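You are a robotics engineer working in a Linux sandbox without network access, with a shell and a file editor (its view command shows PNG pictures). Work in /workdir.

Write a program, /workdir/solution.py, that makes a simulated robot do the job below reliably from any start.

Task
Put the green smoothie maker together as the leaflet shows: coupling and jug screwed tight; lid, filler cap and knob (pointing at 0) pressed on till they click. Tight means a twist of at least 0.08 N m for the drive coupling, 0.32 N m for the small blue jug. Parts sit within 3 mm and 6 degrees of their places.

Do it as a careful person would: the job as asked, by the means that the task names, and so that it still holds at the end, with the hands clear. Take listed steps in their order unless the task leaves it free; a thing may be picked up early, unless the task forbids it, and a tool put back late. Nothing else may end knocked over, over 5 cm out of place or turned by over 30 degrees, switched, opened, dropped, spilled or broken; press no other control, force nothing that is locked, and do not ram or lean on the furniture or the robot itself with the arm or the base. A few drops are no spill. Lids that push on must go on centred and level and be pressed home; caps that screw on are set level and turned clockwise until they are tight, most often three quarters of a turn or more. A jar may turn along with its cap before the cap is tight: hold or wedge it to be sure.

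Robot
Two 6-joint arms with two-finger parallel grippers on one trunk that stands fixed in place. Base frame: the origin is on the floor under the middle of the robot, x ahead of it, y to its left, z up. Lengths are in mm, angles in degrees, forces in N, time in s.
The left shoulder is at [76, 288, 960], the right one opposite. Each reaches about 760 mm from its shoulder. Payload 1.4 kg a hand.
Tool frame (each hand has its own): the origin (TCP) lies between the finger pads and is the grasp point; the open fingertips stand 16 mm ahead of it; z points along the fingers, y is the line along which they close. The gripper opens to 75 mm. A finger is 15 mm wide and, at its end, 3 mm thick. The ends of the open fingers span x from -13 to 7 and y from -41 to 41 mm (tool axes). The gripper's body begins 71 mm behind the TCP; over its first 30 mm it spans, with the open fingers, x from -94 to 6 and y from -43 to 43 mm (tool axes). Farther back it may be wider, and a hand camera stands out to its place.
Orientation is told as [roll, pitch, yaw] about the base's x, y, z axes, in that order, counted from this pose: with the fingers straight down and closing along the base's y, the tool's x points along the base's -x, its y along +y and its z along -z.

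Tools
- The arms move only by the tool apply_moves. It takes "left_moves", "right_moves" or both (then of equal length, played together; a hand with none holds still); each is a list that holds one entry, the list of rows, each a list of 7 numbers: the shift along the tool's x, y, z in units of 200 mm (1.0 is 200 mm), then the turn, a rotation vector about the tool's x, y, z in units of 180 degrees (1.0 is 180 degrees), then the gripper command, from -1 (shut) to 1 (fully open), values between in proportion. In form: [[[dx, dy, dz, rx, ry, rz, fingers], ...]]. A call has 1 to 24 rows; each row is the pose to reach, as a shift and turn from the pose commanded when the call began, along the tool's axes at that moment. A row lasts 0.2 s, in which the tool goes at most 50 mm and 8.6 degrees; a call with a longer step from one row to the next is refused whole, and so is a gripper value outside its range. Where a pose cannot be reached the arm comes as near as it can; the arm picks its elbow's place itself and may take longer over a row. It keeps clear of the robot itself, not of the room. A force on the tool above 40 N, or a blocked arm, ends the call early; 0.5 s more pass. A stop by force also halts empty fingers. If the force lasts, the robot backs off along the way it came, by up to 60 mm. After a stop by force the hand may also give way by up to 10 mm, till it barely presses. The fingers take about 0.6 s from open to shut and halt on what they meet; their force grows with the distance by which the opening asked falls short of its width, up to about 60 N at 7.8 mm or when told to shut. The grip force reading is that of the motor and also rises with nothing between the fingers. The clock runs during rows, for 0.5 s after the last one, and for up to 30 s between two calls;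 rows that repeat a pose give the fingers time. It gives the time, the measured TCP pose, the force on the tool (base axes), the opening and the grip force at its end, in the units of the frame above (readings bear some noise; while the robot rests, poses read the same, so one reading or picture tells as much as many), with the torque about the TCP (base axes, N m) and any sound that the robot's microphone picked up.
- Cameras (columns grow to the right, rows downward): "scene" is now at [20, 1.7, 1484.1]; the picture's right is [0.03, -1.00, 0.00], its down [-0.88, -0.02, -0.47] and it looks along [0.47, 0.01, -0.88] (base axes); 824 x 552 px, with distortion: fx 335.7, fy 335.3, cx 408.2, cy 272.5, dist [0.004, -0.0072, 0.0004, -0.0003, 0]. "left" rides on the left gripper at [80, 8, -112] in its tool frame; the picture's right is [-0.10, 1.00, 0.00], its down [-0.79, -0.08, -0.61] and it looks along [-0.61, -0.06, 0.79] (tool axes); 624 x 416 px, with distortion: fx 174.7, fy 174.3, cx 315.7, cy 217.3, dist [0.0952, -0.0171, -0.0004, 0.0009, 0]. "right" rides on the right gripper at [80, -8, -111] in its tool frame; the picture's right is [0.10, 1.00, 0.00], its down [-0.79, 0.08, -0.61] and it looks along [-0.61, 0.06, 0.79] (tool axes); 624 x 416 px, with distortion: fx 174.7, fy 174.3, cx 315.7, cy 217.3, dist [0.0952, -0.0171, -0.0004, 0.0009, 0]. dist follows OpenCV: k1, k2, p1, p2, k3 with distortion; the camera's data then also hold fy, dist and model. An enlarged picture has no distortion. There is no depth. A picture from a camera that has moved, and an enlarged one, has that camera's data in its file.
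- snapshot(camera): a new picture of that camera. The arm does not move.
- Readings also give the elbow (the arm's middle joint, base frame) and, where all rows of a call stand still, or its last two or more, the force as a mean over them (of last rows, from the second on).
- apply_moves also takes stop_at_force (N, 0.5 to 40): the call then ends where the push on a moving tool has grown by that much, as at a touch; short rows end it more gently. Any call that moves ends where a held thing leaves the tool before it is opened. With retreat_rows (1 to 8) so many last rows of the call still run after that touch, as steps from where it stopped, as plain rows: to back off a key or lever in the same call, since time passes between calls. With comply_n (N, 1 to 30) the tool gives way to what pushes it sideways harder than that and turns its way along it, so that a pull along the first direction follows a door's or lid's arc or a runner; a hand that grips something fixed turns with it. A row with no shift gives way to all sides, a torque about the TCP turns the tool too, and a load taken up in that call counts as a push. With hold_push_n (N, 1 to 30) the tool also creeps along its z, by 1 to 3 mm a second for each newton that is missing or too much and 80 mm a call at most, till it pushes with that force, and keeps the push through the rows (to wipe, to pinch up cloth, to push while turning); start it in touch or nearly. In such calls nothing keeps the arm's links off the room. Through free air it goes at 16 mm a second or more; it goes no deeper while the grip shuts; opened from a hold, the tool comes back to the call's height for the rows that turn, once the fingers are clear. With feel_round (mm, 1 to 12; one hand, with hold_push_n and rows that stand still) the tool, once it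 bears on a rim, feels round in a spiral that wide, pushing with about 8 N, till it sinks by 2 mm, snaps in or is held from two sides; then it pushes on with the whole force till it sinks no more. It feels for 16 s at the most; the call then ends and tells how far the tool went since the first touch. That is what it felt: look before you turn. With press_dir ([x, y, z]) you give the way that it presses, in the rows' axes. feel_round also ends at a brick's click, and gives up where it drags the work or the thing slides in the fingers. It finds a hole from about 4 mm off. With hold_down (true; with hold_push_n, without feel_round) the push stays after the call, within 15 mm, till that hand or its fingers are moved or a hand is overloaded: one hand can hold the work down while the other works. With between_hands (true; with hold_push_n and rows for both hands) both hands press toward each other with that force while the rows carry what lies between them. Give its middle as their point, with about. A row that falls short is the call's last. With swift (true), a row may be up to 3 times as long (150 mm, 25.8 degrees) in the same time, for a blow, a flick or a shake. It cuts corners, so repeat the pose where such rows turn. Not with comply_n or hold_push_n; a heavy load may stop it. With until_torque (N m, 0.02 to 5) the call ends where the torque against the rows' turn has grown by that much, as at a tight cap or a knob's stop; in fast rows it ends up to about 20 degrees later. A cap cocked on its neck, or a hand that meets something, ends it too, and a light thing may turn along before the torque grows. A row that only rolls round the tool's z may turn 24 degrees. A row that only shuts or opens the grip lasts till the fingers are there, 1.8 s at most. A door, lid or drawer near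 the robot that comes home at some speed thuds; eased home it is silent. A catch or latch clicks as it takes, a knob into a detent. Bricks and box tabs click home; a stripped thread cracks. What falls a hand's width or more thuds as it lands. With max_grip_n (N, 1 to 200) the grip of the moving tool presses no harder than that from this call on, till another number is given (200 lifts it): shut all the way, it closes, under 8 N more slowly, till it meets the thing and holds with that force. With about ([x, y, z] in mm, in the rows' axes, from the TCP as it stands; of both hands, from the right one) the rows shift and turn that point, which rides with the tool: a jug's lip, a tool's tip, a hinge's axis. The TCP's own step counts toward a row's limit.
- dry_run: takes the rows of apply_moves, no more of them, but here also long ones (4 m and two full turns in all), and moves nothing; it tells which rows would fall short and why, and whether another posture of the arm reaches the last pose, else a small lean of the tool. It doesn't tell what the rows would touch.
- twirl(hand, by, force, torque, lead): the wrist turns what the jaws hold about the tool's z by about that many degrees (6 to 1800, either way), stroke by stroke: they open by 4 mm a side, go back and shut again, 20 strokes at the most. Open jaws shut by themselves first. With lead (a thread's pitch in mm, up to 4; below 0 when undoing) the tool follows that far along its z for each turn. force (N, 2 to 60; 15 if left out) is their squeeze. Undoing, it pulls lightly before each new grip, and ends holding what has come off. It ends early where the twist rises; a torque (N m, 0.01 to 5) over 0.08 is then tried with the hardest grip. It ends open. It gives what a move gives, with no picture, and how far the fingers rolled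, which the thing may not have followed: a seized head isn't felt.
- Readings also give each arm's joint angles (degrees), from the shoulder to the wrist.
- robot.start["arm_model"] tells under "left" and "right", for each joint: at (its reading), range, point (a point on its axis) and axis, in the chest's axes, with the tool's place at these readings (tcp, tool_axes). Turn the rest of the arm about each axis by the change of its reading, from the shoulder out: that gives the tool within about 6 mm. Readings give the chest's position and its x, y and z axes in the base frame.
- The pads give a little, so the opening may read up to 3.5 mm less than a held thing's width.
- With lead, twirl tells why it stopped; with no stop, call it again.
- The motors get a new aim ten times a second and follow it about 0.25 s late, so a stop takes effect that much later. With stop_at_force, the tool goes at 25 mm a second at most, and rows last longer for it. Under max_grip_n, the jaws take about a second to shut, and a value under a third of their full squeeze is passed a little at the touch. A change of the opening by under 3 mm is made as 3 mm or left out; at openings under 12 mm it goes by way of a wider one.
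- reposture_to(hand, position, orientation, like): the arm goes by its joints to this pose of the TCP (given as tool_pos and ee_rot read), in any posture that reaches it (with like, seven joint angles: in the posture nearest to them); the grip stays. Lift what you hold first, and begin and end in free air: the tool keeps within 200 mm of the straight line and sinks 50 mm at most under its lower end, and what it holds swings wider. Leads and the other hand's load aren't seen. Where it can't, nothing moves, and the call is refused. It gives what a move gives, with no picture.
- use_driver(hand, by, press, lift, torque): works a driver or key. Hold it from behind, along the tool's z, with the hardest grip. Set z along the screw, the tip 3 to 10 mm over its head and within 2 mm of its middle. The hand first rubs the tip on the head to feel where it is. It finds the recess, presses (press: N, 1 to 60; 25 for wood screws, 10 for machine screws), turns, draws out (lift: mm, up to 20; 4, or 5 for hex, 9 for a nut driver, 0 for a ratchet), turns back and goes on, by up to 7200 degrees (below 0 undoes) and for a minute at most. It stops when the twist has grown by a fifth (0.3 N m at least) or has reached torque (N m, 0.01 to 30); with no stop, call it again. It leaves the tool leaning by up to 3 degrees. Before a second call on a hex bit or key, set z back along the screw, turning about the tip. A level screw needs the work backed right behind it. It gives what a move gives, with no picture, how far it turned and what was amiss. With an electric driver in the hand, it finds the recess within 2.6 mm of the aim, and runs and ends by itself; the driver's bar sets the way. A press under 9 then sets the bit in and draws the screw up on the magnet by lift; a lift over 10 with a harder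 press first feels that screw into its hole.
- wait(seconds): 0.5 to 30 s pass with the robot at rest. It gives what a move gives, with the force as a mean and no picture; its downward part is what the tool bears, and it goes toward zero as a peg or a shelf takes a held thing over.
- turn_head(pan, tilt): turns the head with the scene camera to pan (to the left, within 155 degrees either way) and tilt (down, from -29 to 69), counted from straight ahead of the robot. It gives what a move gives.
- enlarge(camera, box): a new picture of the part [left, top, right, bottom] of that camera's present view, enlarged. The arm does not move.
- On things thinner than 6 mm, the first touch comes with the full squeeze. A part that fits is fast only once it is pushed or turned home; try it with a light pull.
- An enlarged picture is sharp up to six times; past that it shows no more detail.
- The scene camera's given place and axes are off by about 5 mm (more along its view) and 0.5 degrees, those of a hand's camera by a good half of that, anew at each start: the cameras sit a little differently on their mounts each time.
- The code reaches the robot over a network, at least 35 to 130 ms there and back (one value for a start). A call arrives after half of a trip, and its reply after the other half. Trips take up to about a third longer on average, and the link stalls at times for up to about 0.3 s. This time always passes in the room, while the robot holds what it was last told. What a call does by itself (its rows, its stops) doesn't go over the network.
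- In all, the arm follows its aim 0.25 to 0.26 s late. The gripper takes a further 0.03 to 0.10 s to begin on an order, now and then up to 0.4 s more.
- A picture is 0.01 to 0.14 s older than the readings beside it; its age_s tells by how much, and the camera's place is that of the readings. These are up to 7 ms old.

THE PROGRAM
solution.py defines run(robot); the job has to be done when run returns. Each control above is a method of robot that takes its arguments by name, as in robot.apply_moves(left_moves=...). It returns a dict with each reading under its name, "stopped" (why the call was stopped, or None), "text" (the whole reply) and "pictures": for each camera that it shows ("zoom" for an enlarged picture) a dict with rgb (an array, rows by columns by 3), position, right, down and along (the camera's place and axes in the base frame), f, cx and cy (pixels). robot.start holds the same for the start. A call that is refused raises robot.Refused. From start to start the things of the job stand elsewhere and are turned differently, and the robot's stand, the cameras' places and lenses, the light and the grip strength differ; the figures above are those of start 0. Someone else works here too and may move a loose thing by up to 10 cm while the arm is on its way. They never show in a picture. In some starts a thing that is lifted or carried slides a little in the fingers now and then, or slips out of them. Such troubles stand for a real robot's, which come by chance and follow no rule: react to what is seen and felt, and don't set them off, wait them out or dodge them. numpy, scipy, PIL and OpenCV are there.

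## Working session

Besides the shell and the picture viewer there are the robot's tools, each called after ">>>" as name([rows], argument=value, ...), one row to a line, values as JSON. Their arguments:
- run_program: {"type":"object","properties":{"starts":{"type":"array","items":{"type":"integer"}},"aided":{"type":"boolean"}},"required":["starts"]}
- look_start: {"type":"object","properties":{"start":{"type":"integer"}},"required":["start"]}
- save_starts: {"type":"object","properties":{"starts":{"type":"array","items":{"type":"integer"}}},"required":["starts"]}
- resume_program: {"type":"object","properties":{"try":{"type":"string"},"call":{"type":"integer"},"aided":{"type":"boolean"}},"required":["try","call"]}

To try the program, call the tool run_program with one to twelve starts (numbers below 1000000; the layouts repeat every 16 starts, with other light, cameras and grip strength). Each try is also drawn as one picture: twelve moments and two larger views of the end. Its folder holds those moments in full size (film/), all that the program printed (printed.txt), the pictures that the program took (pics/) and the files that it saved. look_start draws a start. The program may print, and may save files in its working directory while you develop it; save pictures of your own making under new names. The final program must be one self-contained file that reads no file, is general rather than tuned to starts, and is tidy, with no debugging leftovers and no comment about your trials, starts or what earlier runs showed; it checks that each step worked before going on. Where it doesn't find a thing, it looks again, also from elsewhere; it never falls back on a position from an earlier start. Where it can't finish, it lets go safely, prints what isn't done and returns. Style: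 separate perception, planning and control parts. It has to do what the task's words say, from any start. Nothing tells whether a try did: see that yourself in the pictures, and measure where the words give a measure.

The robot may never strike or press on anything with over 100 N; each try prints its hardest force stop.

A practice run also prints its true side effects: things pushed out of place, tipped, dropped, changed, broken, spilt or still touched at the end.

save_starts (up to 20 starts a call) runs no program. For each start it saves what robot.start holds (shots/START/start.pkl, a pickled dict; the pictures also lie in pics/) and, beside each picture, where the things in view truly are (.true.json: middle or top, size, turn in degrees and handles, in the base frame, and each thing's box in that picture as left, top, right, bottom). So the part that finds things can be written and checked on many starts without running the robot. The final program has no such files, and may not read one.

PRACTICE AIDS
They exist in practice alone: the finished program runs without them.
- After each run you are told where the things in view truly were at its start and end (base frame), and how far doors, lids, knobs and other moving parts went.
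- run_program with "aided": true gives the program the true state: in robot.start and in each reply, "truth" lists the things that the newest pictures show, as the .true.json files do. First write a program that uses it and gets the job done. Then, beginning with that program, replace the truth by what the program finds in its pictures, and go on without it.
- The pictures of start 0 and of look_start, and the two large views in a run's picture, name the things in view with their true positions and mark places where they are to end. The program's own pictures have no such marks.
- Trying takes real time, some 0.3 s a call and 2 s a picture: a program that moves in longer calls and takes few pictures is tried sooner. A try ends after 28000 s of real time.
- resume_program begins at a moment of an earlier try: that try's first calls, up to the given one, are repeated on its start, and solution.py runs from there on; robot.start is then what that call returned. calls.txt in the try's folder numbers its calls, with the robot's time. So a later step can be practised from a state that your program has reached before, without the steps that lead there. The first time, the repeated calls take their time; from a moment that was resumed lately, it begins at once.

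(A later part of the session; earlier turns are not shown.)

```bash
cd /workdir; ls; ls src runs; wc -l src/*.py *.py
```

```text
__pycache__
baseviews.pkl
build.sh
cal12.pkl
cal12b.pkl
dev.py
devvis.py
dv.py
exp1.py
exp2.py
exp_knob.py
exp_left.py
exp_pull.py
harness.py
ik.py
ims_base.pkl
ims_foot.pkl
ims_knob.pkl
kin.py
mont.py
pics
res1.pkl
runs
shapes0.py
shots
solution.py
src
start0
t1.py
t10.py
t11.py
t2.py
t3.py
t4.py
t5.py
t6.py
t7.py
t8.py
t9.py
vis0.py
which.py
runs:
002_start1
003_start1
004_start1
005_start6
006_start16
006_start18
006_start20
006_start25
006_start3
006_start30
006_start31
006_start45
007_start12
008_start12
009_start6
010_start1
010_start13
010_start9
011_start10
011_start12
011_start7
012_start10
012_start12
012_start7

src:
a_head.py
b_models.py
b_parts.py
c_fit.py
d_calib.py
f_kin.py
g_plan.py
h_control.py
i_job.py
    99 src/a_head.py
   133 src/b_models.py
    52 src/b_parts.py
   196 src/c_fit.py
    72 src/d_calib.py
    68 src/f_kin.py
   154 src/g_plan.py
   148 src/h_control.py
   195 src/i_job.py
    38 dev.py
    66 devvis.py
     5 dv.py
   137 exp1.py
    54 exp2.py
    57 exp_knob.py
    60 exp_left.py
    42 exp_pull.py
    53 harness.py
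    38 ik.py
    39 kin.py
    12 mont.py
    36 shapes0.py
  1226 solution.py
    15 t1.py
    24 t10.py
    15 t11.py
    18 t2.py
    13 t3.py
    22 t4.py
    28 t5.py
    19 t6.py
    20 t7.py
    21 t8.py
    16 t9.py
    14 vis0.py
     2 which.py
  3207 total
```

```bash
cd /workdir; cat src/a_head.py src/b_models.py src/b_parts.py
```

```text
"""Puts the smoothie maker together in the leaflet's order.

Lengths are in mm and angles in degrees. The file has these parts: geometry,
part models, perception, planning, control and the job's steps.
"""
import cv2
import numpy as np
from scipy.optimize import least_squares
from scipy.spatial.transform import Rotation

# =============================================================================
# Geometry
# =============================================================================

UP = np.array([0.0, 0.0, 1.0])
TOOL_DOWN = np.diag([-1.0, 1.0, -1.0])


def unit(v):
    v = np.asarray(v, float)
    return v / (np.linalg.norm(v, axis=-1, keepdims=True) + 1e-12)


def wrap(angle, period=360.0):
    return (angle + period / 2) % period - period / 2


def rot(vector):
    return Rotation.from_rotvec(np.radians(np.asarray(vector, float))).as_matrix()


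def rot_vector(matrix):
    return np.degrees(Rotation.from_matrix(matrix).as_rotvec())


def rot_z(angle):
    c, s = np.cos(np.radians(angle)), np.sin(np.radians(angle))
    return np.array([[c, -s, 0], [s, c, 0], [0, 0, 1.0]])


def rot_between(a, b):
    axis = np.cross(a, b)
    return rot(unit(axis) * np.degrees(np.arctan2(np.linalg.norm(axis), np.dot(a, b))))


def heading(angle):
    return rot_z(angle)[:, 0]


def bearing(v):
    return np.degrees(np.arctan2(v[1], v[0]))


class Pose:
    """A rigid transform."""

    def __init__(self, p=(0, 0, 0), R=None):
        self.p = np.array(p, float)
        self.R = np.eye(3) if R is None else np.array(R, float)

    def __matmul__(self, other):
        if isinstance(other, Pose):
            return Pose(self.p + self.R @ other.p, self.R @ other.R)
        return np.asarray(other, float) @ self.R.T + self.p

    @property
    def inv(self):
        return Pose(-self.R.T @ self.p, self.R.T)

    @property
    def yaw(self):
        return bearing(rot_between(self.R[:, 2], UP) @ self.R[:, 0])

    @property
    def tilt(self):
        return np.degrees(np.arccos(np.clip(self.R[2, 2], -1, 1)))

    def shifted(self, by):
        return Pose(self.p + by, self.R)

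    def raised(self, by):
        return self.shifted(UP * by)

    def turned(self, vector, about):
        R = rot(vector)
        return Pose(about + R @ (self.p - about), R @ self.R)

    def toward(self, other, share):
        turn = rot((1 - share) * rot_vector(self.R @ other.R.T))
        return Pose(self.p + share * (other.p - self.p), turn @ other.R)

    def gap(self, other):
        """Distance and angle to another pose."""
        return np.linalg.norm(other.p - self.p), np.linalg.norm(rot_vector(other.R @ self.R.T))


def upright(p, yaw=0.0):
    return Pose(p, rot_z(yaw))


# =============================================================================
# Part models. A part's frame has its origin in the middle of its underside.
# =============================================================================


def box_edges(low, high):
    corners = [np.where([i, j, k], high, low) for i in (0, 1) for j in (0, 1) for k in (0, 1)]
    return [(a, b) for n, a in enumerate(corners) for b in corners[n + 1:] if np.count_nonzero(a != b) == 1]


def fillet(r, z, size):
    """Profile points of a rounded upper outer edge."""
    return [(r - size + size * np.cos(a), z - size + size * np.sin(a)) for a in np.radians([0, 30, 60, 90])]


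def stroke(points, width):
    """Both borders of a painted line."""
    points = np.array(points, float)
    sides = width / 2 * unit(np.cross(np.diff(points, axis=0), UP))
    return [(a + k * s, b + k * s) for a, b, s in zip(points, points[1:], sides) for k in (-1, 1)]


class Shape:
    """A solid of revolution with boxes and round rods, and the lines that a picture shows of it.

    The profile runs counter-clockwise in the (r, z) plane; a third entry marks an edge that
    shows even where it is no outline. Outlines are used between the heights in `outline`.
    """

    CELL = 0.25

    def __init__(self, profile, boxes=(), cuts=(), rods=(), lines=(), outline=(-1, 999), clear=False, spacing=2.0):
        self.profile = np.array([p[:2] for p in profile], float)
        self.rods = [(np.array(a, float), np.array(b, float), r) for a, b, r in rods]
        self.sharp = [len(p) > 2 for p in profile]
        self.boxes = [np.array(b, float) for b in boxes]
        self.cuts = [np.array(b, float) for b in cuts]
        self.lines = [np.array(line, float) for line in lines]
        self.outline, self.clear, self.spacing = outline, clear, spacing
        self.radius, self.height = self.profile.max(axis=0)
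        step = np.roll(self.profile, -1, axis=0) - self.profile
        self.normals = unit(step[:, ::-1] * [1, -1])
        section = np.zeros((int(self.height / self.CELL) + 8, int(self.radius / self.CELL) + 8), np.uint8)
        mirrored = np.where(self.profile[:, :1] > 0, self.profile, self.profile - [2, 0])
        cv2.fillPoly(section, [np.round(mirrored / self.CELL + [0, 3]).astype(np.int32)], 1)
        self.section = cv2.erode(section, np.ones((5, 5), np.uint8)) > 0

    @staticmethod
    def _in_box(points, box, grow):
        return np.all((points > box[0] - grow) & (points < box[1] + grow), axis=-1)

    def contains(self, points):
        rows, cols = self.section.shape
        r = np.clip(np.hypot(points[..., 0], points[..., 1]) / self.CELL, 0, cols - 1).astype(int)
        z = np.clip(points[..., 2] / self.CELL + 3.5, 0, rows - 1).astype(int)
        inside = self.section[z, r] & (not self.clear)
        for box in self.cuts:
            inside &= ~self._in_box(points, box, 0.4)
        for box in self.boxes:
            inside |= self._in_box(points, box, -0.5)
        return inside

    def _rims(self, eye):
        for i, (r, z) in enumerate(self.profile):
            if r < 1 or not self.outline[0] <= z <= self.outline[1]:
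                continue
            a = np.linspace(0, 2 * np.pi, max(16, int(2 * np.pi * r / self.spacing)), endpoint=False)
            out = np.stack([np.cos(a), np.sin(a), 0 * a], axis=1)
            points = r * out + z * UP
            facing = [np.sum((n[0] * out + n[1] * UP) * (eye - points), axis=1) > 0
                      for n in (self.normals[i - 1], self.normals[i])]
            keep = facing[0] != facing[1]
            if self.sharp[i]:
                keep |= facing[0] | self.clear
            for box in self.cuts:
                keep &= ~self._in_box(points, box, 1.0)
            yield points[keep], np.cross(UP, out[keep])

    def _flanks(self, eye):
        for (r0, z0), (r1, z1), (nr, nz) in zip(self.profile, np.roll(self.profile, -1, axis=0), self.normals):
            if nr < 0.2 or z0 < self.outline[0] or z1 > self.outline[1]:
                continue
            cosine = (nr * r0 - nz * (eye[2] - z0)) / (nr * np.hypot(eye[0], eye[1]) + 1e-9)
            if abs(cosine) < 1:
                for side in (-1, 1):
                    out = heading(bearing(eye) + side * np.degrees(np.arccos(cosine)))
                    yield r0 * out + z0 * UP, r1 * out + z1 * UP

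    def _rod_sides(self, eye):
        for a, b, radius in self.rods:
            across = radius * unit(np.cross(b - a, eye - a))
            yield a + across, b + across
            yield a - across, b - across

    def edges(self, eye):
        """Points and tangents of the edges that may show from the eye (in the part's frame)."""
        parts = list(self._rims(eye))
        for a, b in [*self._flanks(eye), *self._rod_sides(eye), *self.lines]:
            count = int(round(np.linalg.norm(b - a) / self.spacing))
            share = (np.arange(count)[:, None] + 0.5) / max(count, 1)
            parts.append((a + share * (b - a), np.tile(unit(b - a), (count, 1))))
        return np.vstack([p for p, _ in parts]), np.vstack([t for _, t in parts])


class Stack:
    """Several shapes at fixed poses, taken as one."""

    def __init__(self, members):
        self.members = members
        self.radius = max(shape.radius for shape, _ in members)

    def contains(self, points):
        return np.any([shape.contains(pose.inv @ points) for shape, pose in self.members], axis=0)

    def edges(self, eye):
        found = [(pose, *shape.edges(pose.inv @ eye)) for shape, pose in self.members]
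        return np.vstack([pose @ p for pose, p, _ in found]), np.vstack([t @ pose.R.T for pose, _, t in found])


class Fingers:
    """The gripper as a solid in the tool's frame; it hides what lies behind it."""

    def __init__(self, opening):
        self.half = opening / 2

    def contains(self, points):
        x, y, z = points[..., 0], np.abs(points[..., 1]), points[..., 2]
        back = 16 - z
        finger = (back > -2) & (back < 90) & (x < 9) & (x > -5 - 0.9 * back)
        finger &= (y > self.half - 0.3) & (y < self.half + 5 + 0.42 * back)
        return finger | ((z < -68) & (z > -220) & (x < 9) & (x > -97) & (y < 48))



TABLE, TRAY = 740.0, 744.0
COLLAR_FLOOR, COLLAR_TOP, COLLAR_IN, COLLAR_OUT, SLOT = 92.75, 104.0, 35.75, 45.0, 7.75
SHAFT = np.array([94.0, 0.0, 34.5])
FOOT_FLOOR = 19.0
DIGITS = (
    [[(-2.6, 0), (-2.3, 2.6), (-1.1, 4.1), (1.1, 4.1), (2.3, 2.6), (2.6, 0), (2.3, -2.6), (1.1, -4.1), (-1.1, -4.1),
      (-2.3, -2.6), (-2.6, 0)]],
    [[(0.3, 4), (0.3, -3.4)], [(-3.4, -4.2), (3.4, -4.2)]],
    [[(-2.6, 2.3), (-1.7, 3.9), (0, 4.3), (1.8, 3.8), (2.5, 2.2), (1.7, 0.4), (-2, -2.8)], [(-3, -4.2), (3.4, -4.2)]],
    [[(-2.6, 2.4), (-1.5, 4), (0, 4.3), (1.8, 3.8), (2.4, 2.3), (1.6, 0.7)],
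     [(1.8, -0.6), (2.7, -2.2), (1.9, -3.8), (0, -4.3), (-1.9, -3.8), (-2.8, -2.2)]])


def base_shape():
    """The motor base: x points from the collar to the panel, the slots and the "0" lie along y."""
    lines = []
    for end in (-1, 1):
        for side in (-SLOT, SLOT):
            a, b = (np.array([side, end * np.sqrt(r * r - SLOT * SLOT), COLLAR_TOP]) for r in (COLLAR_IN, COLLAR_OUT))
            down = (COLLAR_FLOOR - COLLAR_TOP) * UP
            lines += [(a, b), (a, a + down), (b, b + down)]
    for number, strokes in enumerate(DIGITS):
        middle = SHAFT + [-0.2, -0.3, 0] + 26.2 * heading(45 * number - 90)
        for points in strokes:
            lines += stroke([middle + [-v, u, 0] for u, v in points], 1.6)
    rods = [((66, -38, 29.5), (129.5, -38, 29.5), 5), ((66, 38, 29.5), (129.5, 38, 29.5), 5),
            ((129.5, -38, 29.5), (129.5, 38, 29.5), 5), (SHAFT, SHAFT + 8 * UP, 3),
            (COLLAR_FLOOR * UP, (COLLAR_FLOOR + 8) * UP, 3)]
    profile = [(0, 4), (62, 4), (60, 40), (50, COLLAR_FLOOR - 3), (47, COLLAR_FLOOR), (COLLAR_OUT, COLLAR_FLOOR, 1),
               (COLLAR_OUT, COLLAR_TOP, 1), (COLLAR_IN, COLLAR_TOP, 1), (COLLAR_IN, COLLAR_FLOOR, 1), (0, COLLAR_FLOOR)]
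    return Shape(profile, boxes=[[(40, -41.75, 5), (133.25, 41.75, 33.25)]], rods=rods, lines=lines, spacing=1.8,
                 cuts=[[(-SLOT, -50, COLLAR_FLOOR), (SLOT, 50, COLLAR_TOP + 2)]], outline=(COLLAR_FLOOR - 0.1, 999))


LUGS = [[(33, -6.5, 0), (45.25, 6.5, 10)], [(-45.25, -6.5, 0), (-33, 6.5, 10)]]
HANDLE = [((57, 0, 131), (80, 0, 129.5), 6.5), ((91.5, 0, 118), (88.5, 0, 72), 6.5), ((80, 0, 64), (50, 0, 53), 6.5)]
SHAPES = {
    "base": base_shape(),
    "knob": Shape([(0, 0), (16, 0), *fillet(16, 18, 3.5), (0, 18)], lines=stroke([(3, 0, 18.3), (15, 0, 18.3)], 2.5),
                  spacing=1.2),
    "coupling": Shape([(3.5, 0), (15, 0), (15, 9, 1), (3.5, 9, 1)], spacing=1.2),
    "foot": Shape([(0, 0), (35, 0), (35, 32, 1), (32.5, 32), (31.25, 30.2, 1), (31.25, FOOT_FLOOR, 1), (0, FOOT_FLOOR)],
                  boxes=LUGS, lines=[edge for lug in LUGS for edge in box_edges(*lug)]),
    "ring": Shape([(23, 0), (29.5, 0), (29.5, 4, 1), (23, 4, 1)], spacing=1.5),
    "jug": Shape([(28, 0), (30, 0), (30, 12), (43, 32), (55, 150, 1), (53, 150), (41, 32), (28, 12)], rods=HANDLE,
                 clear=True, spacing=3),
    "lid": Shape([(0, 0), (49.5, 0), (49.5, 10.5), (58, 10.5), (58, 15, 1), (26, 15), (26, 30, 1), (20, 30, 1), (18, 28),
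                  (18, 10), (0, 10)], spacing=2.5),
    "cap": Shape([(0, 0), (16.5, 0), (16.5, 7.5), (22, 7.5), *fillet(22, 28, 4.5), (0, 28)], spacing=1.5),
}
```

```bash
cd /workdir; cat src/c_fit.py src/d_calib.py
```

```text
# =============================================================================
# Perception: pictures and model fitting
# =============================================================================


def camera_pose(picture):
    axes = np.array([picture["right"], picture["down"], picture["along"]]).T
    return Pose(picture["position"], Rotation.from_matrix(axes).as_matrix())


class View:
    """A picture without distortion and the pose of the camera that took it."""

    def __init__(self, picture, pose=None):
        self.f = float(picture["f"])
        self.centre = np.array([picture["cx"], picture["cy"]], float)
        self.rgb = np.ascontiguousarray(picture["rgb"])
        if picture.get("dist") is not None:
            lens = np.array([[self.f, 0, self.centre[0]], [0, picture["fy"], self.centre[1]], [0, 0, 1]])
            ideal = np.array([[self.f, 0, self.centre[0]], [0, self.f, self.centre[1]], [0, 0, 1]])
            self.rgb = cv2.undistort(self.rgb, lens, np.array(picture["dist"], float), None, ideal)
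        self.pose = pose or camera_pose(picture)
        self.size = np.array(self.rgb.shape[1::-1])
        self._tone = None
        self._grain = {}

    def project(self, points):
        q = self.pose.inv @ points
        return q[..., :2] / np.maximum(q[..., 2:], 1e-3) * self.f + self.centre

    def ray(self, pixels):
        flat = (np.asarray(pixels, float) - self.centre) / self.f
        return unit(np.concatenate([flat, np.ones(flat.shape[:-1] + (1,))], axis=-1) @ self.pose.R.T)

    def on_level(self, pixels, z):
        ray = self.ray(pixels)
        return self.pose.p + ray * (z - self.pose.p[2]) / np.minimum(ray[..., 2:], -1e-3)

    def scale(self, point):
        """Pixels per millimetre at a point."""
        return self.f / max((self.pose.inv @ point)[2], 10.0)

    def shows(self, pixels, border=2):
        return np.all((pixels > border) & (pixels < self.size - 1 - border), axis=-1)

    @property
    def tone(self):
        """Brightness and two colour differences, on a scale that evens out the exposure."""
        if self._tone is None:
            level = np.log(cv2.GaussianBlur(self.rgb.astype(np.float32), (0, 0), 0.9) + 25)
            mix = np.array([[0.3, 0.5, 0.2], [1.0, -1.0, 0.0], [0.4, 0.4, -0.8]], np.float32)
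            self._tone = level @ mix.T
        return self._tone

    def grain(self, shrink):
        """The direction of the edges as a double-angle field, in a picture so many times smaller."""
        if shrink not in self._grain:
            tone = cv2.GaussianBlur(self.tone, (0, 0), 0.5 * shrink)[::shrink, ::shrink]
            gx, gy = (cv2.Sobel(tone, cv2.CV_32F, *d) / 8 for d in ((1, 0), (0, 1)))
            power = (gx * gx + gy * gy).sum(axis=2) + 0.012 ** 2
            field = np.dstack([(gx * gx - gy * gy).sum(axis=2), (2 * gx * gy).sum(axis=2)]) / power[..., None]
            self._grain[shrink] = cv2.GaussianBlur(field, (0, 0), 0.7)
        return self._grain[shrink]


def sample(image, pixels):
    flat = np.asarray(pixels, np.float32).reshape(len(pixels), -1, 2)
    values = cv2.remap(image, flat, None, cv2.INTER_LINEAR, borderMode=cv2.BORDER_REPLICATE)
    return values.reshape(np.shape(pixels)[:-1] + image.shape[2:])


def hidden(points, eye, solids):
    """Which points are hidden from the eye by any of the (solid, pose) pairs."""
    steps = np.concatenate([np.arange(1.0, 20), np.arange(20, 130, 2.5)])
    path = points[:, None] + unit(eye - points)[:, None] * steps[:, None]
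    covered = np.zeros(len(points), bool)
    for solid, pose in solids:
        covered |= solid.contains(pose.inv @ path).any(axis=1)
    return covered


def visible_edges(view, shape, pose, others=()):
    points, tangents = shape.edges(pose.inv @ view.pose.p)
    near = view.shows(view.project(pose @ points), -100)
    points, tangents = points[near], tangents[near]
    keep = ~hidden(pose @ points, view.pose.p, [(shape, pose), *others])
    return points[keep], tangents[keep]


def edge_pixels(view, pose, points, tangents):
    pixels = view.project(pose @ points)
    along = unit(view.project(pose @ (points + 0.1 * tangents)) - pixels)
    return pixels, along[:, ::-1] * [1, -1]


def match_template(view, pixels, normals, reach, shrink):
    """The best shift (pixels, within reach) of a set of edges over the picture, and its score."""
    field = view.grain(shrink)
    span = int(np.ceil(reach / shrink))
    cells = np.round(pixels / shrink).astype(int)
    low, high = cells.min(axis=0), cells.max(axis=0)
    template = np.zeros((high[1] - low[1] + 1, high[0] - low[0] + 1, 2), np.float32)
    double = np.stack([normals[:, 0] ** 2 - normals[:, 1] ** 2, 2 * normals[:, 0] * normals[:, 1]], axis=1)
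    np.add.at(template, (cells[:, 1] - low[1], cells[:, 0] - low[0]), double / len(pixels))
    size = tuple(int(v) for v in high - low + 1 + 2 * span)
    move = np.float32([[1, 0, span - low[0]], [0, 1, span - low[1]]])
    scores = cv2.matchTemplate(cv2.warpAffine(field, move, size), template, cv2.TM_CCORR)
    _, best, _, where = cv2.minMaxLoc(scores)
    return (np.array(where) - span) * shrink, best


def search(view, shape, guesses, reach, others=(), level=False):
    """Slides each guessed pose over the picture by up to reach mm; gives (score, pose), best first.

    With level, the pose keeps its height; otherwise it keeps its distance from the camera.
    """
    found = []
    for pose in guesses:
        points, tangents = visible_edges(view, shape, pose, others)
        if len(points) < 12:
            continue
        middle = pose @ points.mean(axis=0)
        scale = view.scale(middle)
        pixels, normals = edge_pixels(view, pose, points, tangents)
        shrink = int(np.clip(round(scale * max(0.7, shape.radius / 45)), 1, 6))
        shift, score = match_template(view, pixels, normals, min(reach * scale, 400), shrink)
        pixel = view.project(middle) + shift
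        if level:
            moved = view.on_level(pixel, middle[2])
        else:
            ray = view.ray(pixel)
            moved = view.pose.p + ray * (view.f / scale) / (ray @ view.pose.R[:, 2])
        found.append((score, pose.shifted(moved - middle)))
    return sorted(found, key=lambda item: -item[0])


def nearest_edges(view, pixels, normals, spread):
    """For each model edge: the offset (pixels) to the likeliest picture edge, and its weight."""
    reach = int(np.ceil(2.5 * spread)) + 2
    offsets = np.arange(-reach, reach + 1.0)
    along = normals[:, ::-1] * [-1, 1]
    grid = (pixels[:, None, None] + offsets[:, None, None] * normals[:, None, None]
            + np.array([-2.0, 0.0, 2.0])[:, None] * along[:, None, None])
    profile = sample(view.tone, grid).mean(axis=2)
    slope = np.linalg.norm(profile[:, 2:] - profile[:, :-2], axis=2) / 2
    left, middle, right = slope[:, :-2], slope[:, 1:-1], slope[:, 2:]
    position = offsets[2:-2] + np.clip(0.5 * (left - right) / np.minimum(left - 2 * middle + right, -1e-9), -0.5, 0.5)
    strength = np.where((middle >= left) & (middle > right), middle ** 2 / (middle ** 2 + 0.02 ** 2), 0)
    merit = strength * middle ** 0.3 * np.exp(-0.5 * (position / (1.5 * spread)) ** 2)
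    rows, best = np.arange(len(pixels)), merit.argmax(axis=1)
    return position[rows, best], strength[rows, best] * view.shows(pixels, 3)


class Fit:
    """A fitted pose, the share of the model's edges that the picture bears out, and its information."""

    def __init__(self, pose, quality, count, information):
        self.pose, self.quality, self.count, self.information = pose, quality, count, information


def refine(view, shape, pose, others=(), prior=None, slack=(20, 20, 20, 4, 4, 10), start=1.5):
    """Fits a pose to the picture's edges, starting within about `start` mm of them.

    The pose is drawn toward the prior with the given slack (mm and degrees, in the prior's axes).
    """
    prior = prior or pose
    axes = np.kron(np.eye(2), prior.R)
    stiffness = axes @ np.diag(1 / np.array(slack, float) ** 2) @ axes.T
    scale = view.scale(pose.p)
    floor = max(0.8, 0.2 * scale)
    information = np.zeros((6, 6))
    for turn, spread in enumerate(np.geomspace(max(start * scale, 1.5 * floor), floor, 9)):
        if turn % 3 == 0:
            points, tangents = visible_edges(view, shape, pose, others)
        if len(points) < 12:
            return Fit(pose, 0.0, 0, information)
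        pixels, normals = edge_pixels(view, pose, points, tangents)
        offset, strength = nearest_edges(view, pixels, normals, min(spread, 25))
        local = view.pose.inv @ (pose @ points)
        depth = np.maximum(local[:, 2:], 10)
        toward = np.hstack([normals, -np.sum(normals * local[:, :2] / depth, axis=1, keepdims=True)])
        toward = (view.f / depth * toward) @ view.pose.R.T
        jacobian = np.hstack([toward, np.radians(np.cross(points @ pose.R.T, toward))])
        away = np.concatenate([pose.p - prior.p, rot_vector(pose.R @ prior.R.T)])
        step = np.zeros(6)
        for _ in range(3):
            weight = strength / (1 + ((offset - jacobian @ step) / spread) ** 2) ** 2 / (3 * spread) ** 2
            information = jacobian.T @ (weight[:, None] * jacobian)
            step = np.linalg.solve(information + stiffness, jacobian.T @ (weight * offset) - stiffness @ away)
        pose = Pose(pose.p + step[:3], rot(step[3:]) @ pose.R)
    inside = view.shows(pixels, 3)
    close = np.abs(offset - jacobian @ step) < 1.6 * floor
    quality = np.sum(close * np.minimum(1, 2.5 * strength)) / max(inside.sum(), 0.6 * len(inside))
    return Fit(pose, quality, int(inside.sum()), information)



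def locate(view, shape, guesses, reach, others=(), slack=(20, 20, 2, 1, 1, 15), level=True, tries=2):
    """The best fit that a search round the guessed poses leads to."""
    best = Fit(guesses[0], 0.0, 0, np.zeros((6, 6)))
    for _, pose in search(view, shape, guesses, reach, others, level)[:tries]:
        fit = refine(view, shape, pose, others, slack=slack, start=2.0)
        fit = refine(view, shape, fit.pose, others, prior=pose, slack=slack, start=0.8)
        if fit.quality > best.quality:
            best = fit
    return best


# =============================================================================
# Perception: where a hand and its camera truly are
# =============================================================================


class Calibration:
    """An arm's joint offsets and camera mount, from what its camera saw of things that stand level."""

    PRIOR = np.array([2.0] * 6 + [2.0] * 3 + [0.35] * 3)
    NOISE = np.array([0.6] * 3 + [0.25] * 3)

    def __init__(self, linkage):
        self.linkage = linkage
        self.values = np.zeros(12)
        self.sightings = []
        self.landmarks = {}

    @property
    def offsets(self):
        return self.values[:6]

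    def tool(self, joints):
        return self.linkage.forward(joints + self.offsets)

    def camera(self, joints, mount):
        """The camera's pose for these joint readings and the camera's given pose in the tool's frame."""
        return self.tool(joints) @ mount @ Pose(self.values[6:9], rot(self.values[9:]))

    def note(self, key, expected, doubt, view, fit):
        """Adds a sighting of the landmark of that key, which stands within doubt (mm) of expected."""
        self.landmarks.setdefault(key, [expected, doubt, np.zeros(3)])
        spread = np.linalg.inv(fit.information + 1e-4 * np.eye(6)) + np.diag(self.NOISE ** 2)
        self.sightings.append((key, view.joints, view.mount, view.pose.inv @ fit.pose,
                               np.linalg.inv(np.linalg.cholesky(spread))))
        self._solve()

    def landmark(self, key, shift=None):
        expected, _, known = self.landmarks[key]
        x, y, yaw = known if shift is None else shift
        return upright(expected.p + [x, y, 0], expected.yaw + yaw)

    def _solve(self):
        keys = list(self.landmarks)

        def residuals(values):
            shifts = dict(zip(keys, values[12:].reshape(-1, 3)))
            mount_error = Pose(values[6:9], rot(values[9:12]))
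            parts = [values[:12] / self.PRIOR] + [shifts[key] / self.landmarks[key][1] for key in keys]
            places = {key: self.landmark(key, shifts[key]) for key in keys}
            for key, joints, mount, seen, whiten in self.sightings:
                pose = self.linkage.forward(joints + values[:6]) @ mount @ mount_error @ seen
                parts.append(whiten @ np.concatenate([pose.p - places[key].p, rot_vector(pose.R @ places[key].R.T)]))
            return np.concatenate(parts)

        start = np.concatenate([self.values] + [self.landmarks[key][2] for key in keys])
        values = least_squares(residuals, start, loss="soft_l1", f_scale=2.0, ftol=1e-4).x
        self.values = values[:12]
        for key, shift in zip(keys, values[12:].reshape(-1, 3)):
            self.landmarks[key][2] = shift
```

```bash
cd /workdir; cat src/f_kin.py src/g_plan.py
```

```text
# =============================================================================
# Planning: kinematics
# =============================================================================

JOINT_LOW = np.array([-140.0, -88, 28, -88, -88, -118])
JOINT_HIGH = np.array([140.0, 118, 175, 88, 88, 118])
UPPER_ARM, FOREARM, FOREARM_BEND = 264.0, np.hypot(245, 60), np.arctan2(60, 245)
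WRIST, HAND, TCP_OFFSET = 74.0, 166.3, 44.0


def tool_axes(yaw, lean):
    """The tool with its closing line level, leaning so that the fingers point toward yaw."""
    return rot_z(yaw) @ rot([0, -lean, 0]) @ TOOL_DOWN


class Linkage:
    """One arm's joints: swing, shoulder, elbow, wrist pitch, wrist yaw and roll."""

    def __init__(self, side):
        self.root = np.array([60.0, 300.0 * side, 960.0])

    def chain(self, joints):
        """The tool's pose, and a point and the axis of each joint."""
        swing, shoulder, elbow, pitch, yaw, roll = np.radians(joints)
        out = np.array([np.cos(swing), np.sin(swing), 0])
        side = np.array([-np.sin(swing), np.cos(swing), 0])
        fore = shoulder + elbow - FOREARM_BEND
        dip = shoulder + elbow + pitch - np.pi / 2
        ahead = np.cos(dip) * out - np.sin(dip) * UP
        under = -np.sin(dip) * out - np.cos(dip) * UP
        at_shoulder = self.root + 20 * out
        at_elbow = at_shoulder + UPPER_ARM * (np.sin(shoulder) * out + np.cos(shoulder) * UP)
        at_pitch = at_elbow + FOREARM * (np.sin(fore) * out + np.cos(fore) * UP)
        at_yaw = at_pitch + WRIST * ahead
        z = np.cos(yaw) * ahead + np.sin(yaw) * side
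        level = np.cos(yaw) * side - np.sin(yaw) * ahead
        x, y = np.cos(roll) * under + np.sin(roll) * level, np.cos(roll) * level - np.sin(roll) * under
        pose = Pose(at_yaw + HAND * z + TCP_OFFSET * x, np.array([x, y, z]).T)
        points = np.array([self.root, at_shoulder, at_elbow, at_pitch, at_yaw, at_yaw])
        return pose, points, np.array([UP, side, side, side, -under, z])

    def forward(self, joints):
        return self.chain(joints)[0]

    def jacobian(self, joints, point):
        """Shift of a point in the hand (mm) and turn of the hand, for a radian of each joint."""
        _, points, axes = self.chain(joints)
        return np.vstack([np.cross(axes, point - points).T, axes.T])

    def inverse(self, pose):
        """The joint angles for a pose; out of reach, the arm is stretched toward it."""
        x, z = pose.R[:, 0], pose.R[:, 2]
        wrist = pose.p - HAND * z - TCP_OFFSET * x - self.root
        swing = np.arctan2(wrist[1], wrist[0])
        out = np.array([np.cos(swing), np.sin(swing), 0])
        side = np.array([-np.sin(swing), np.cos(swing), 0])
        yaw = np.arcsin(np.clip(z @ side, -1, 1))
        dip = np.arctan2(-z[2], z @ out)
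        r, h = wrist @ out - 20 - WRIST * np.cos(dip), wrist[2] + WRIST * np.sin(dip)
        bend = np.arccos(np.clip((r * r + h * h - UPPER_ARM ** 2 - FOREARM ** 2) / (2 * UPPER_ARM * FOREARM), -1, 1))
        shoulder = np.arctan2(r, h) - np.arctan2(FOREARM * np.sin(bend), UPPER_ARM + FOREARM * np.cos(bend))
        elbow = bend + FOREARM_BEND
        ahead = np.cos(dip) * out - np.sin(dip) * UP
        under = -np.sin(dip) * out - np.cos(dip) * UP
        roll = np.arctan2(x @ (np.cos(yaw) * side - np.sin(yaw) * ahead), x @ under)
        return np.degrees([swing, shoulder, elbow, dip - shoulder - elbow + np.pi / 2, yaw, roll])


# =============================================================================
# Planning: clearance, grasps and routes
# =============================================================================

# What each thing fills: tubes (inner radius, outer radius, bottom, top) and boxes (low corner, high corner).
BULK = {
    "base": ([(0, 63, 0, 55), (0, 57, 55, 82), (0, 50, 82, COLLAR_FLOOR), (COLLAR_IN, COLLAR_OUT, 90, COLLAR_TOP)],
             [((40, -43, 0), (134.5, 43, 34.5))]),
    "knob": ([(0, 16, 0, 18)], []),
    "coupling": ([(0, 15, 0, 12)], []),
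    "foot": ([(0, 35, 0, FOOT_FLOOR), (31, 35, 0, 32)], [((-45, -7, 0), (45, 7, 10))]),
    "ring": ([(23, 30, 0, 4)], []),
    "jug": ([(0, 44, 0, 35), (42, 50, 35, 95), (49, 53, 95, 125), (52, 55, 125, 150)], [((48, -7, 46), (99, 7, 138))]),
    "lid": ([(0, 58, 0, 15), (18, 26, 0, 30)], []),
    "cap": ([(0, 22, 0, 28)], []),
    "mounting plate": ([], [((-70, -405, 875), (157, 405, 900))]),
    "table": ([], [((-2000, -2000, 0), (2000, 2000, TRAY))]),
}


def clearance(spheres, things):
    """The least gap between spheres (..., n, 4) and the named things at their poses."""
    points, least = spheres[..., :3], np.inf
    for name, pose in things.items():
        local = pose.inv @ points
        flat = np.stack([np.hypot(local[..., 0], local[..., 1]), local[..., 2]], axis=-1)
        tubes, boxes = BULK[name]
        spans = [(flat, (r0 or -r1, z0), (r1, z1)) for r0, r1, z0, z1 in tubes] + [(local, *box) for box in boxes]
        for where, low, high in spans:
            outside = np.maximum(np.subtract(low, where), where - high)
            gap = np.linalg.norm(np.maximum(outside, 0), axis=-1) + np.minimum(outside.max(axis=-1), 0)
            least = np.minimum(least, (gap - spheres[..., 3]).min(axis=-1))
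    return least


def hand_spheres(opening, side, tip_allowance=0.0):
    """Spheres (x, y, z, radius) that cover the hand, in the tool's frame."""
    spheres = []
    for back in (0, 7, 15, 24, 35, 48, 63, 80):
        radius = -tip_allowance * max(0, 1 - back / 30)
        for x in np.linspace(-7 - 0.9 * back, 7, 2 + back // 14):
            for y in (opening / 2, opening / 2 + min(3 + 0.36 * back, 26)):
                spheres += [(x, y, 16 - back, radius), (x, -y, 16 - back, radius)]
    spheres += [(x, y, -88, 19) for x in (-78, -44, -10) for y in (-32, 0, 32)]
    spheres += [(-44, 0, z, 38) for z in (-125, -165, -205)]
    return np.array(spheres + [(84, 8 * side, -117, 24), (45, 0, -130, 16)], float)


def part_spheres(name, held):
    """Points on the outside of a held part, in the tool's frame."""
    tubes, boxes = BULK[name]
    points = [r * heading(a) + z * UP for _, r, *ends in tubes for z in ends for a in range(0, 360, 30)]
    points += [corner for box in boxes for edge in box_edges(*box) for corner in edge]
    return np.hstack([held @ np.array(points), np.zeros((len(points), 1))])


def placed(spheres, poses):
    return np.array([np.hstack([pose @ spheres[:, :3], spheres[:, 3:]]) for pose in poses])


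class Grip:
    """How a part is taken: across its middle, or by its wall at that radius, with the fingertips at that height."""

    def __init__(self, opening, height, wall=0.0, force=200):
        self.opening, self.height, self.wall, self.force = opening, height, wall, force

    def pose(self, part, yaw, lean, side=0):
        axes = tool_axes(yaw, lean)
        toe = axes @ [7 if lean >= 0 else -7, 0, 16]
        spot = part @ (self.height * UP) + side * self.wall * heading(yaw + 90) - axes @ [1, 0, 9]
        return Pose([spot[0], spot[1], (part @ (self.height * UP))[2] - toe[2]], axes)


GRIPS = {
    "base": Grip(32, COLLAR_FLOOR + 2, wall=40.4),
    "knob": Grip(48, 3),
    "coupling": Grip(46, 1.5, force=30),
    "foot": Grip(24, 22, wall=33),
    "ring": Grip(24, -0.5, wall=26.25, force=15),
    "jug": Grip(24, 136, wall=53.5),
    "lid": Grip(72, 17.5),
    "cap": Grip(62, 10.5),
}
YAWS = np.arange(-180, 180, 5)
LEANS = np.arange(-30, 65, 5)


class Planner:
    """Chooses grasps and routes for one arm."""

    def __init__(self, linkage, calibration, side):
        self.linkage, self.calibration, self.side = linkage, calibration, side

    def margin(self, pose):
        """How far the joints stay from their limits at a pose; below zero it is out of reach."""
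        joints = self.linkage.inverse(pose) - self.calibration.offsets
        return min(np.min(joints - JOINT_LOW), np.min(JOINT_HIGH - joints))

    def within_reach(self, pose):
        joints = self.linkage.inverse(pose) - self.calibration.offsets
        return np.clip(joints, JOINT_LOW + 3, JOINT_HIGH - 3) + self.calibration.offsets

    def merits(self, name, part, lean, side, things, rise=35.0):
        """How good each of YAWS is for holding the part at that pose; below zero it will not do."""
        poses = [GRIPS[name].pose(part, yaw, lean, side) for yaw in YAWS]
        reach = np.array([min(self.margin(pose) - 5, self.margin(pose.raised(rise)) - 1) for pose in poses])
        merit = np.minimum(reach / 15, 1)
        near = np.flatnonzero(reach > 0)
        if len(near):
            spheres = placed(hand_spheres(GRIPS[name].opening, self.side, 9), [poses[i] for i in near])
            room = (clearance(spheres, things) - 3) / 8
            merit[near] = np.minimum(merit[near], room) * 0.6 + 0.4 * merit[near] * (room > 0)
        straight = np.cos(np.radians(YAWS - bearing(part.p - self.linkage.root)))
        return np.where(merit > 0, merit + 0.1 * (1 + straight) + 0.15 * np.cos(np.radians(2 * lean - 30)), -1.0)

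    def table(self, name, part, things, leans=LEANS, rise=35.0):
        sides = (-1, 1) if GRIPS[name].wall else (0,)
        return {(lean, side): self.merits(name, part, lean, side, things, rise) for lean in leans for side in sides}

    def route(self, start, end, spheres, things):
        """Poses from start to end by way of the joints, raised as far as it takes to stay clear."""
        wanted = min(18.0, *clearance(placed(spheres, [start, end]), things)) - 1
        best, best_room = None, -np.inf
        for level in np.arange(min(start.p[2], end.p[2]), 1130, 25):
            stations = [self.linkage.inverse(start)]
            stations += [self.within_reach(pose.raised(level - pose.p[2])) for pose in (start, end) if level > pose.p[2]]
            stations.append(self.linkage.inverse(end))
            path = [self.linkage.forward(joints) for a, b in zip(stations, stations[1:])
                    for joints in np.linspace(a, b, int(np.abs(b - a).max() / 4) + 2)[1:]]
            room = clearance(placed(spheres, path), things).min()
            if room > best_room + 0.5:
                best, best_room = path, room
            if room >= wanted:
                break
        return best


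def best_transfer(picks, puts, turns=None):
    """The best (merit, lean, side, pick yaw, put yaw), for a part that must turn by one of turns (None: by any)."""
    best = (-1.0, 0, 0, 0, 0)
    for key, pick in picks.items():
        put = puts[key]
        options = [(pick.argmax(), YAWS[put.argmax()], min(pick.max(), put.max()) + 0.1 * (pick.max() + put.max()))]
        if turns is not None:
            options = []
            for turn in turns:
                shifted = np.minimum(*(np.roll(put, -int(way(turn / 5))) for way in (np.floor, np.ceil)))
                both = np.minimum(pick, shifted) + 0.1 * (pick + shifted)
                options.append((both.argmax(), YAWS[both.argmax()] + turn, both.max()))
        for index, put_yaw, merit in options:
            best = max(best, (merit, *key, YAWS[index], put_yaw))
    return best
```

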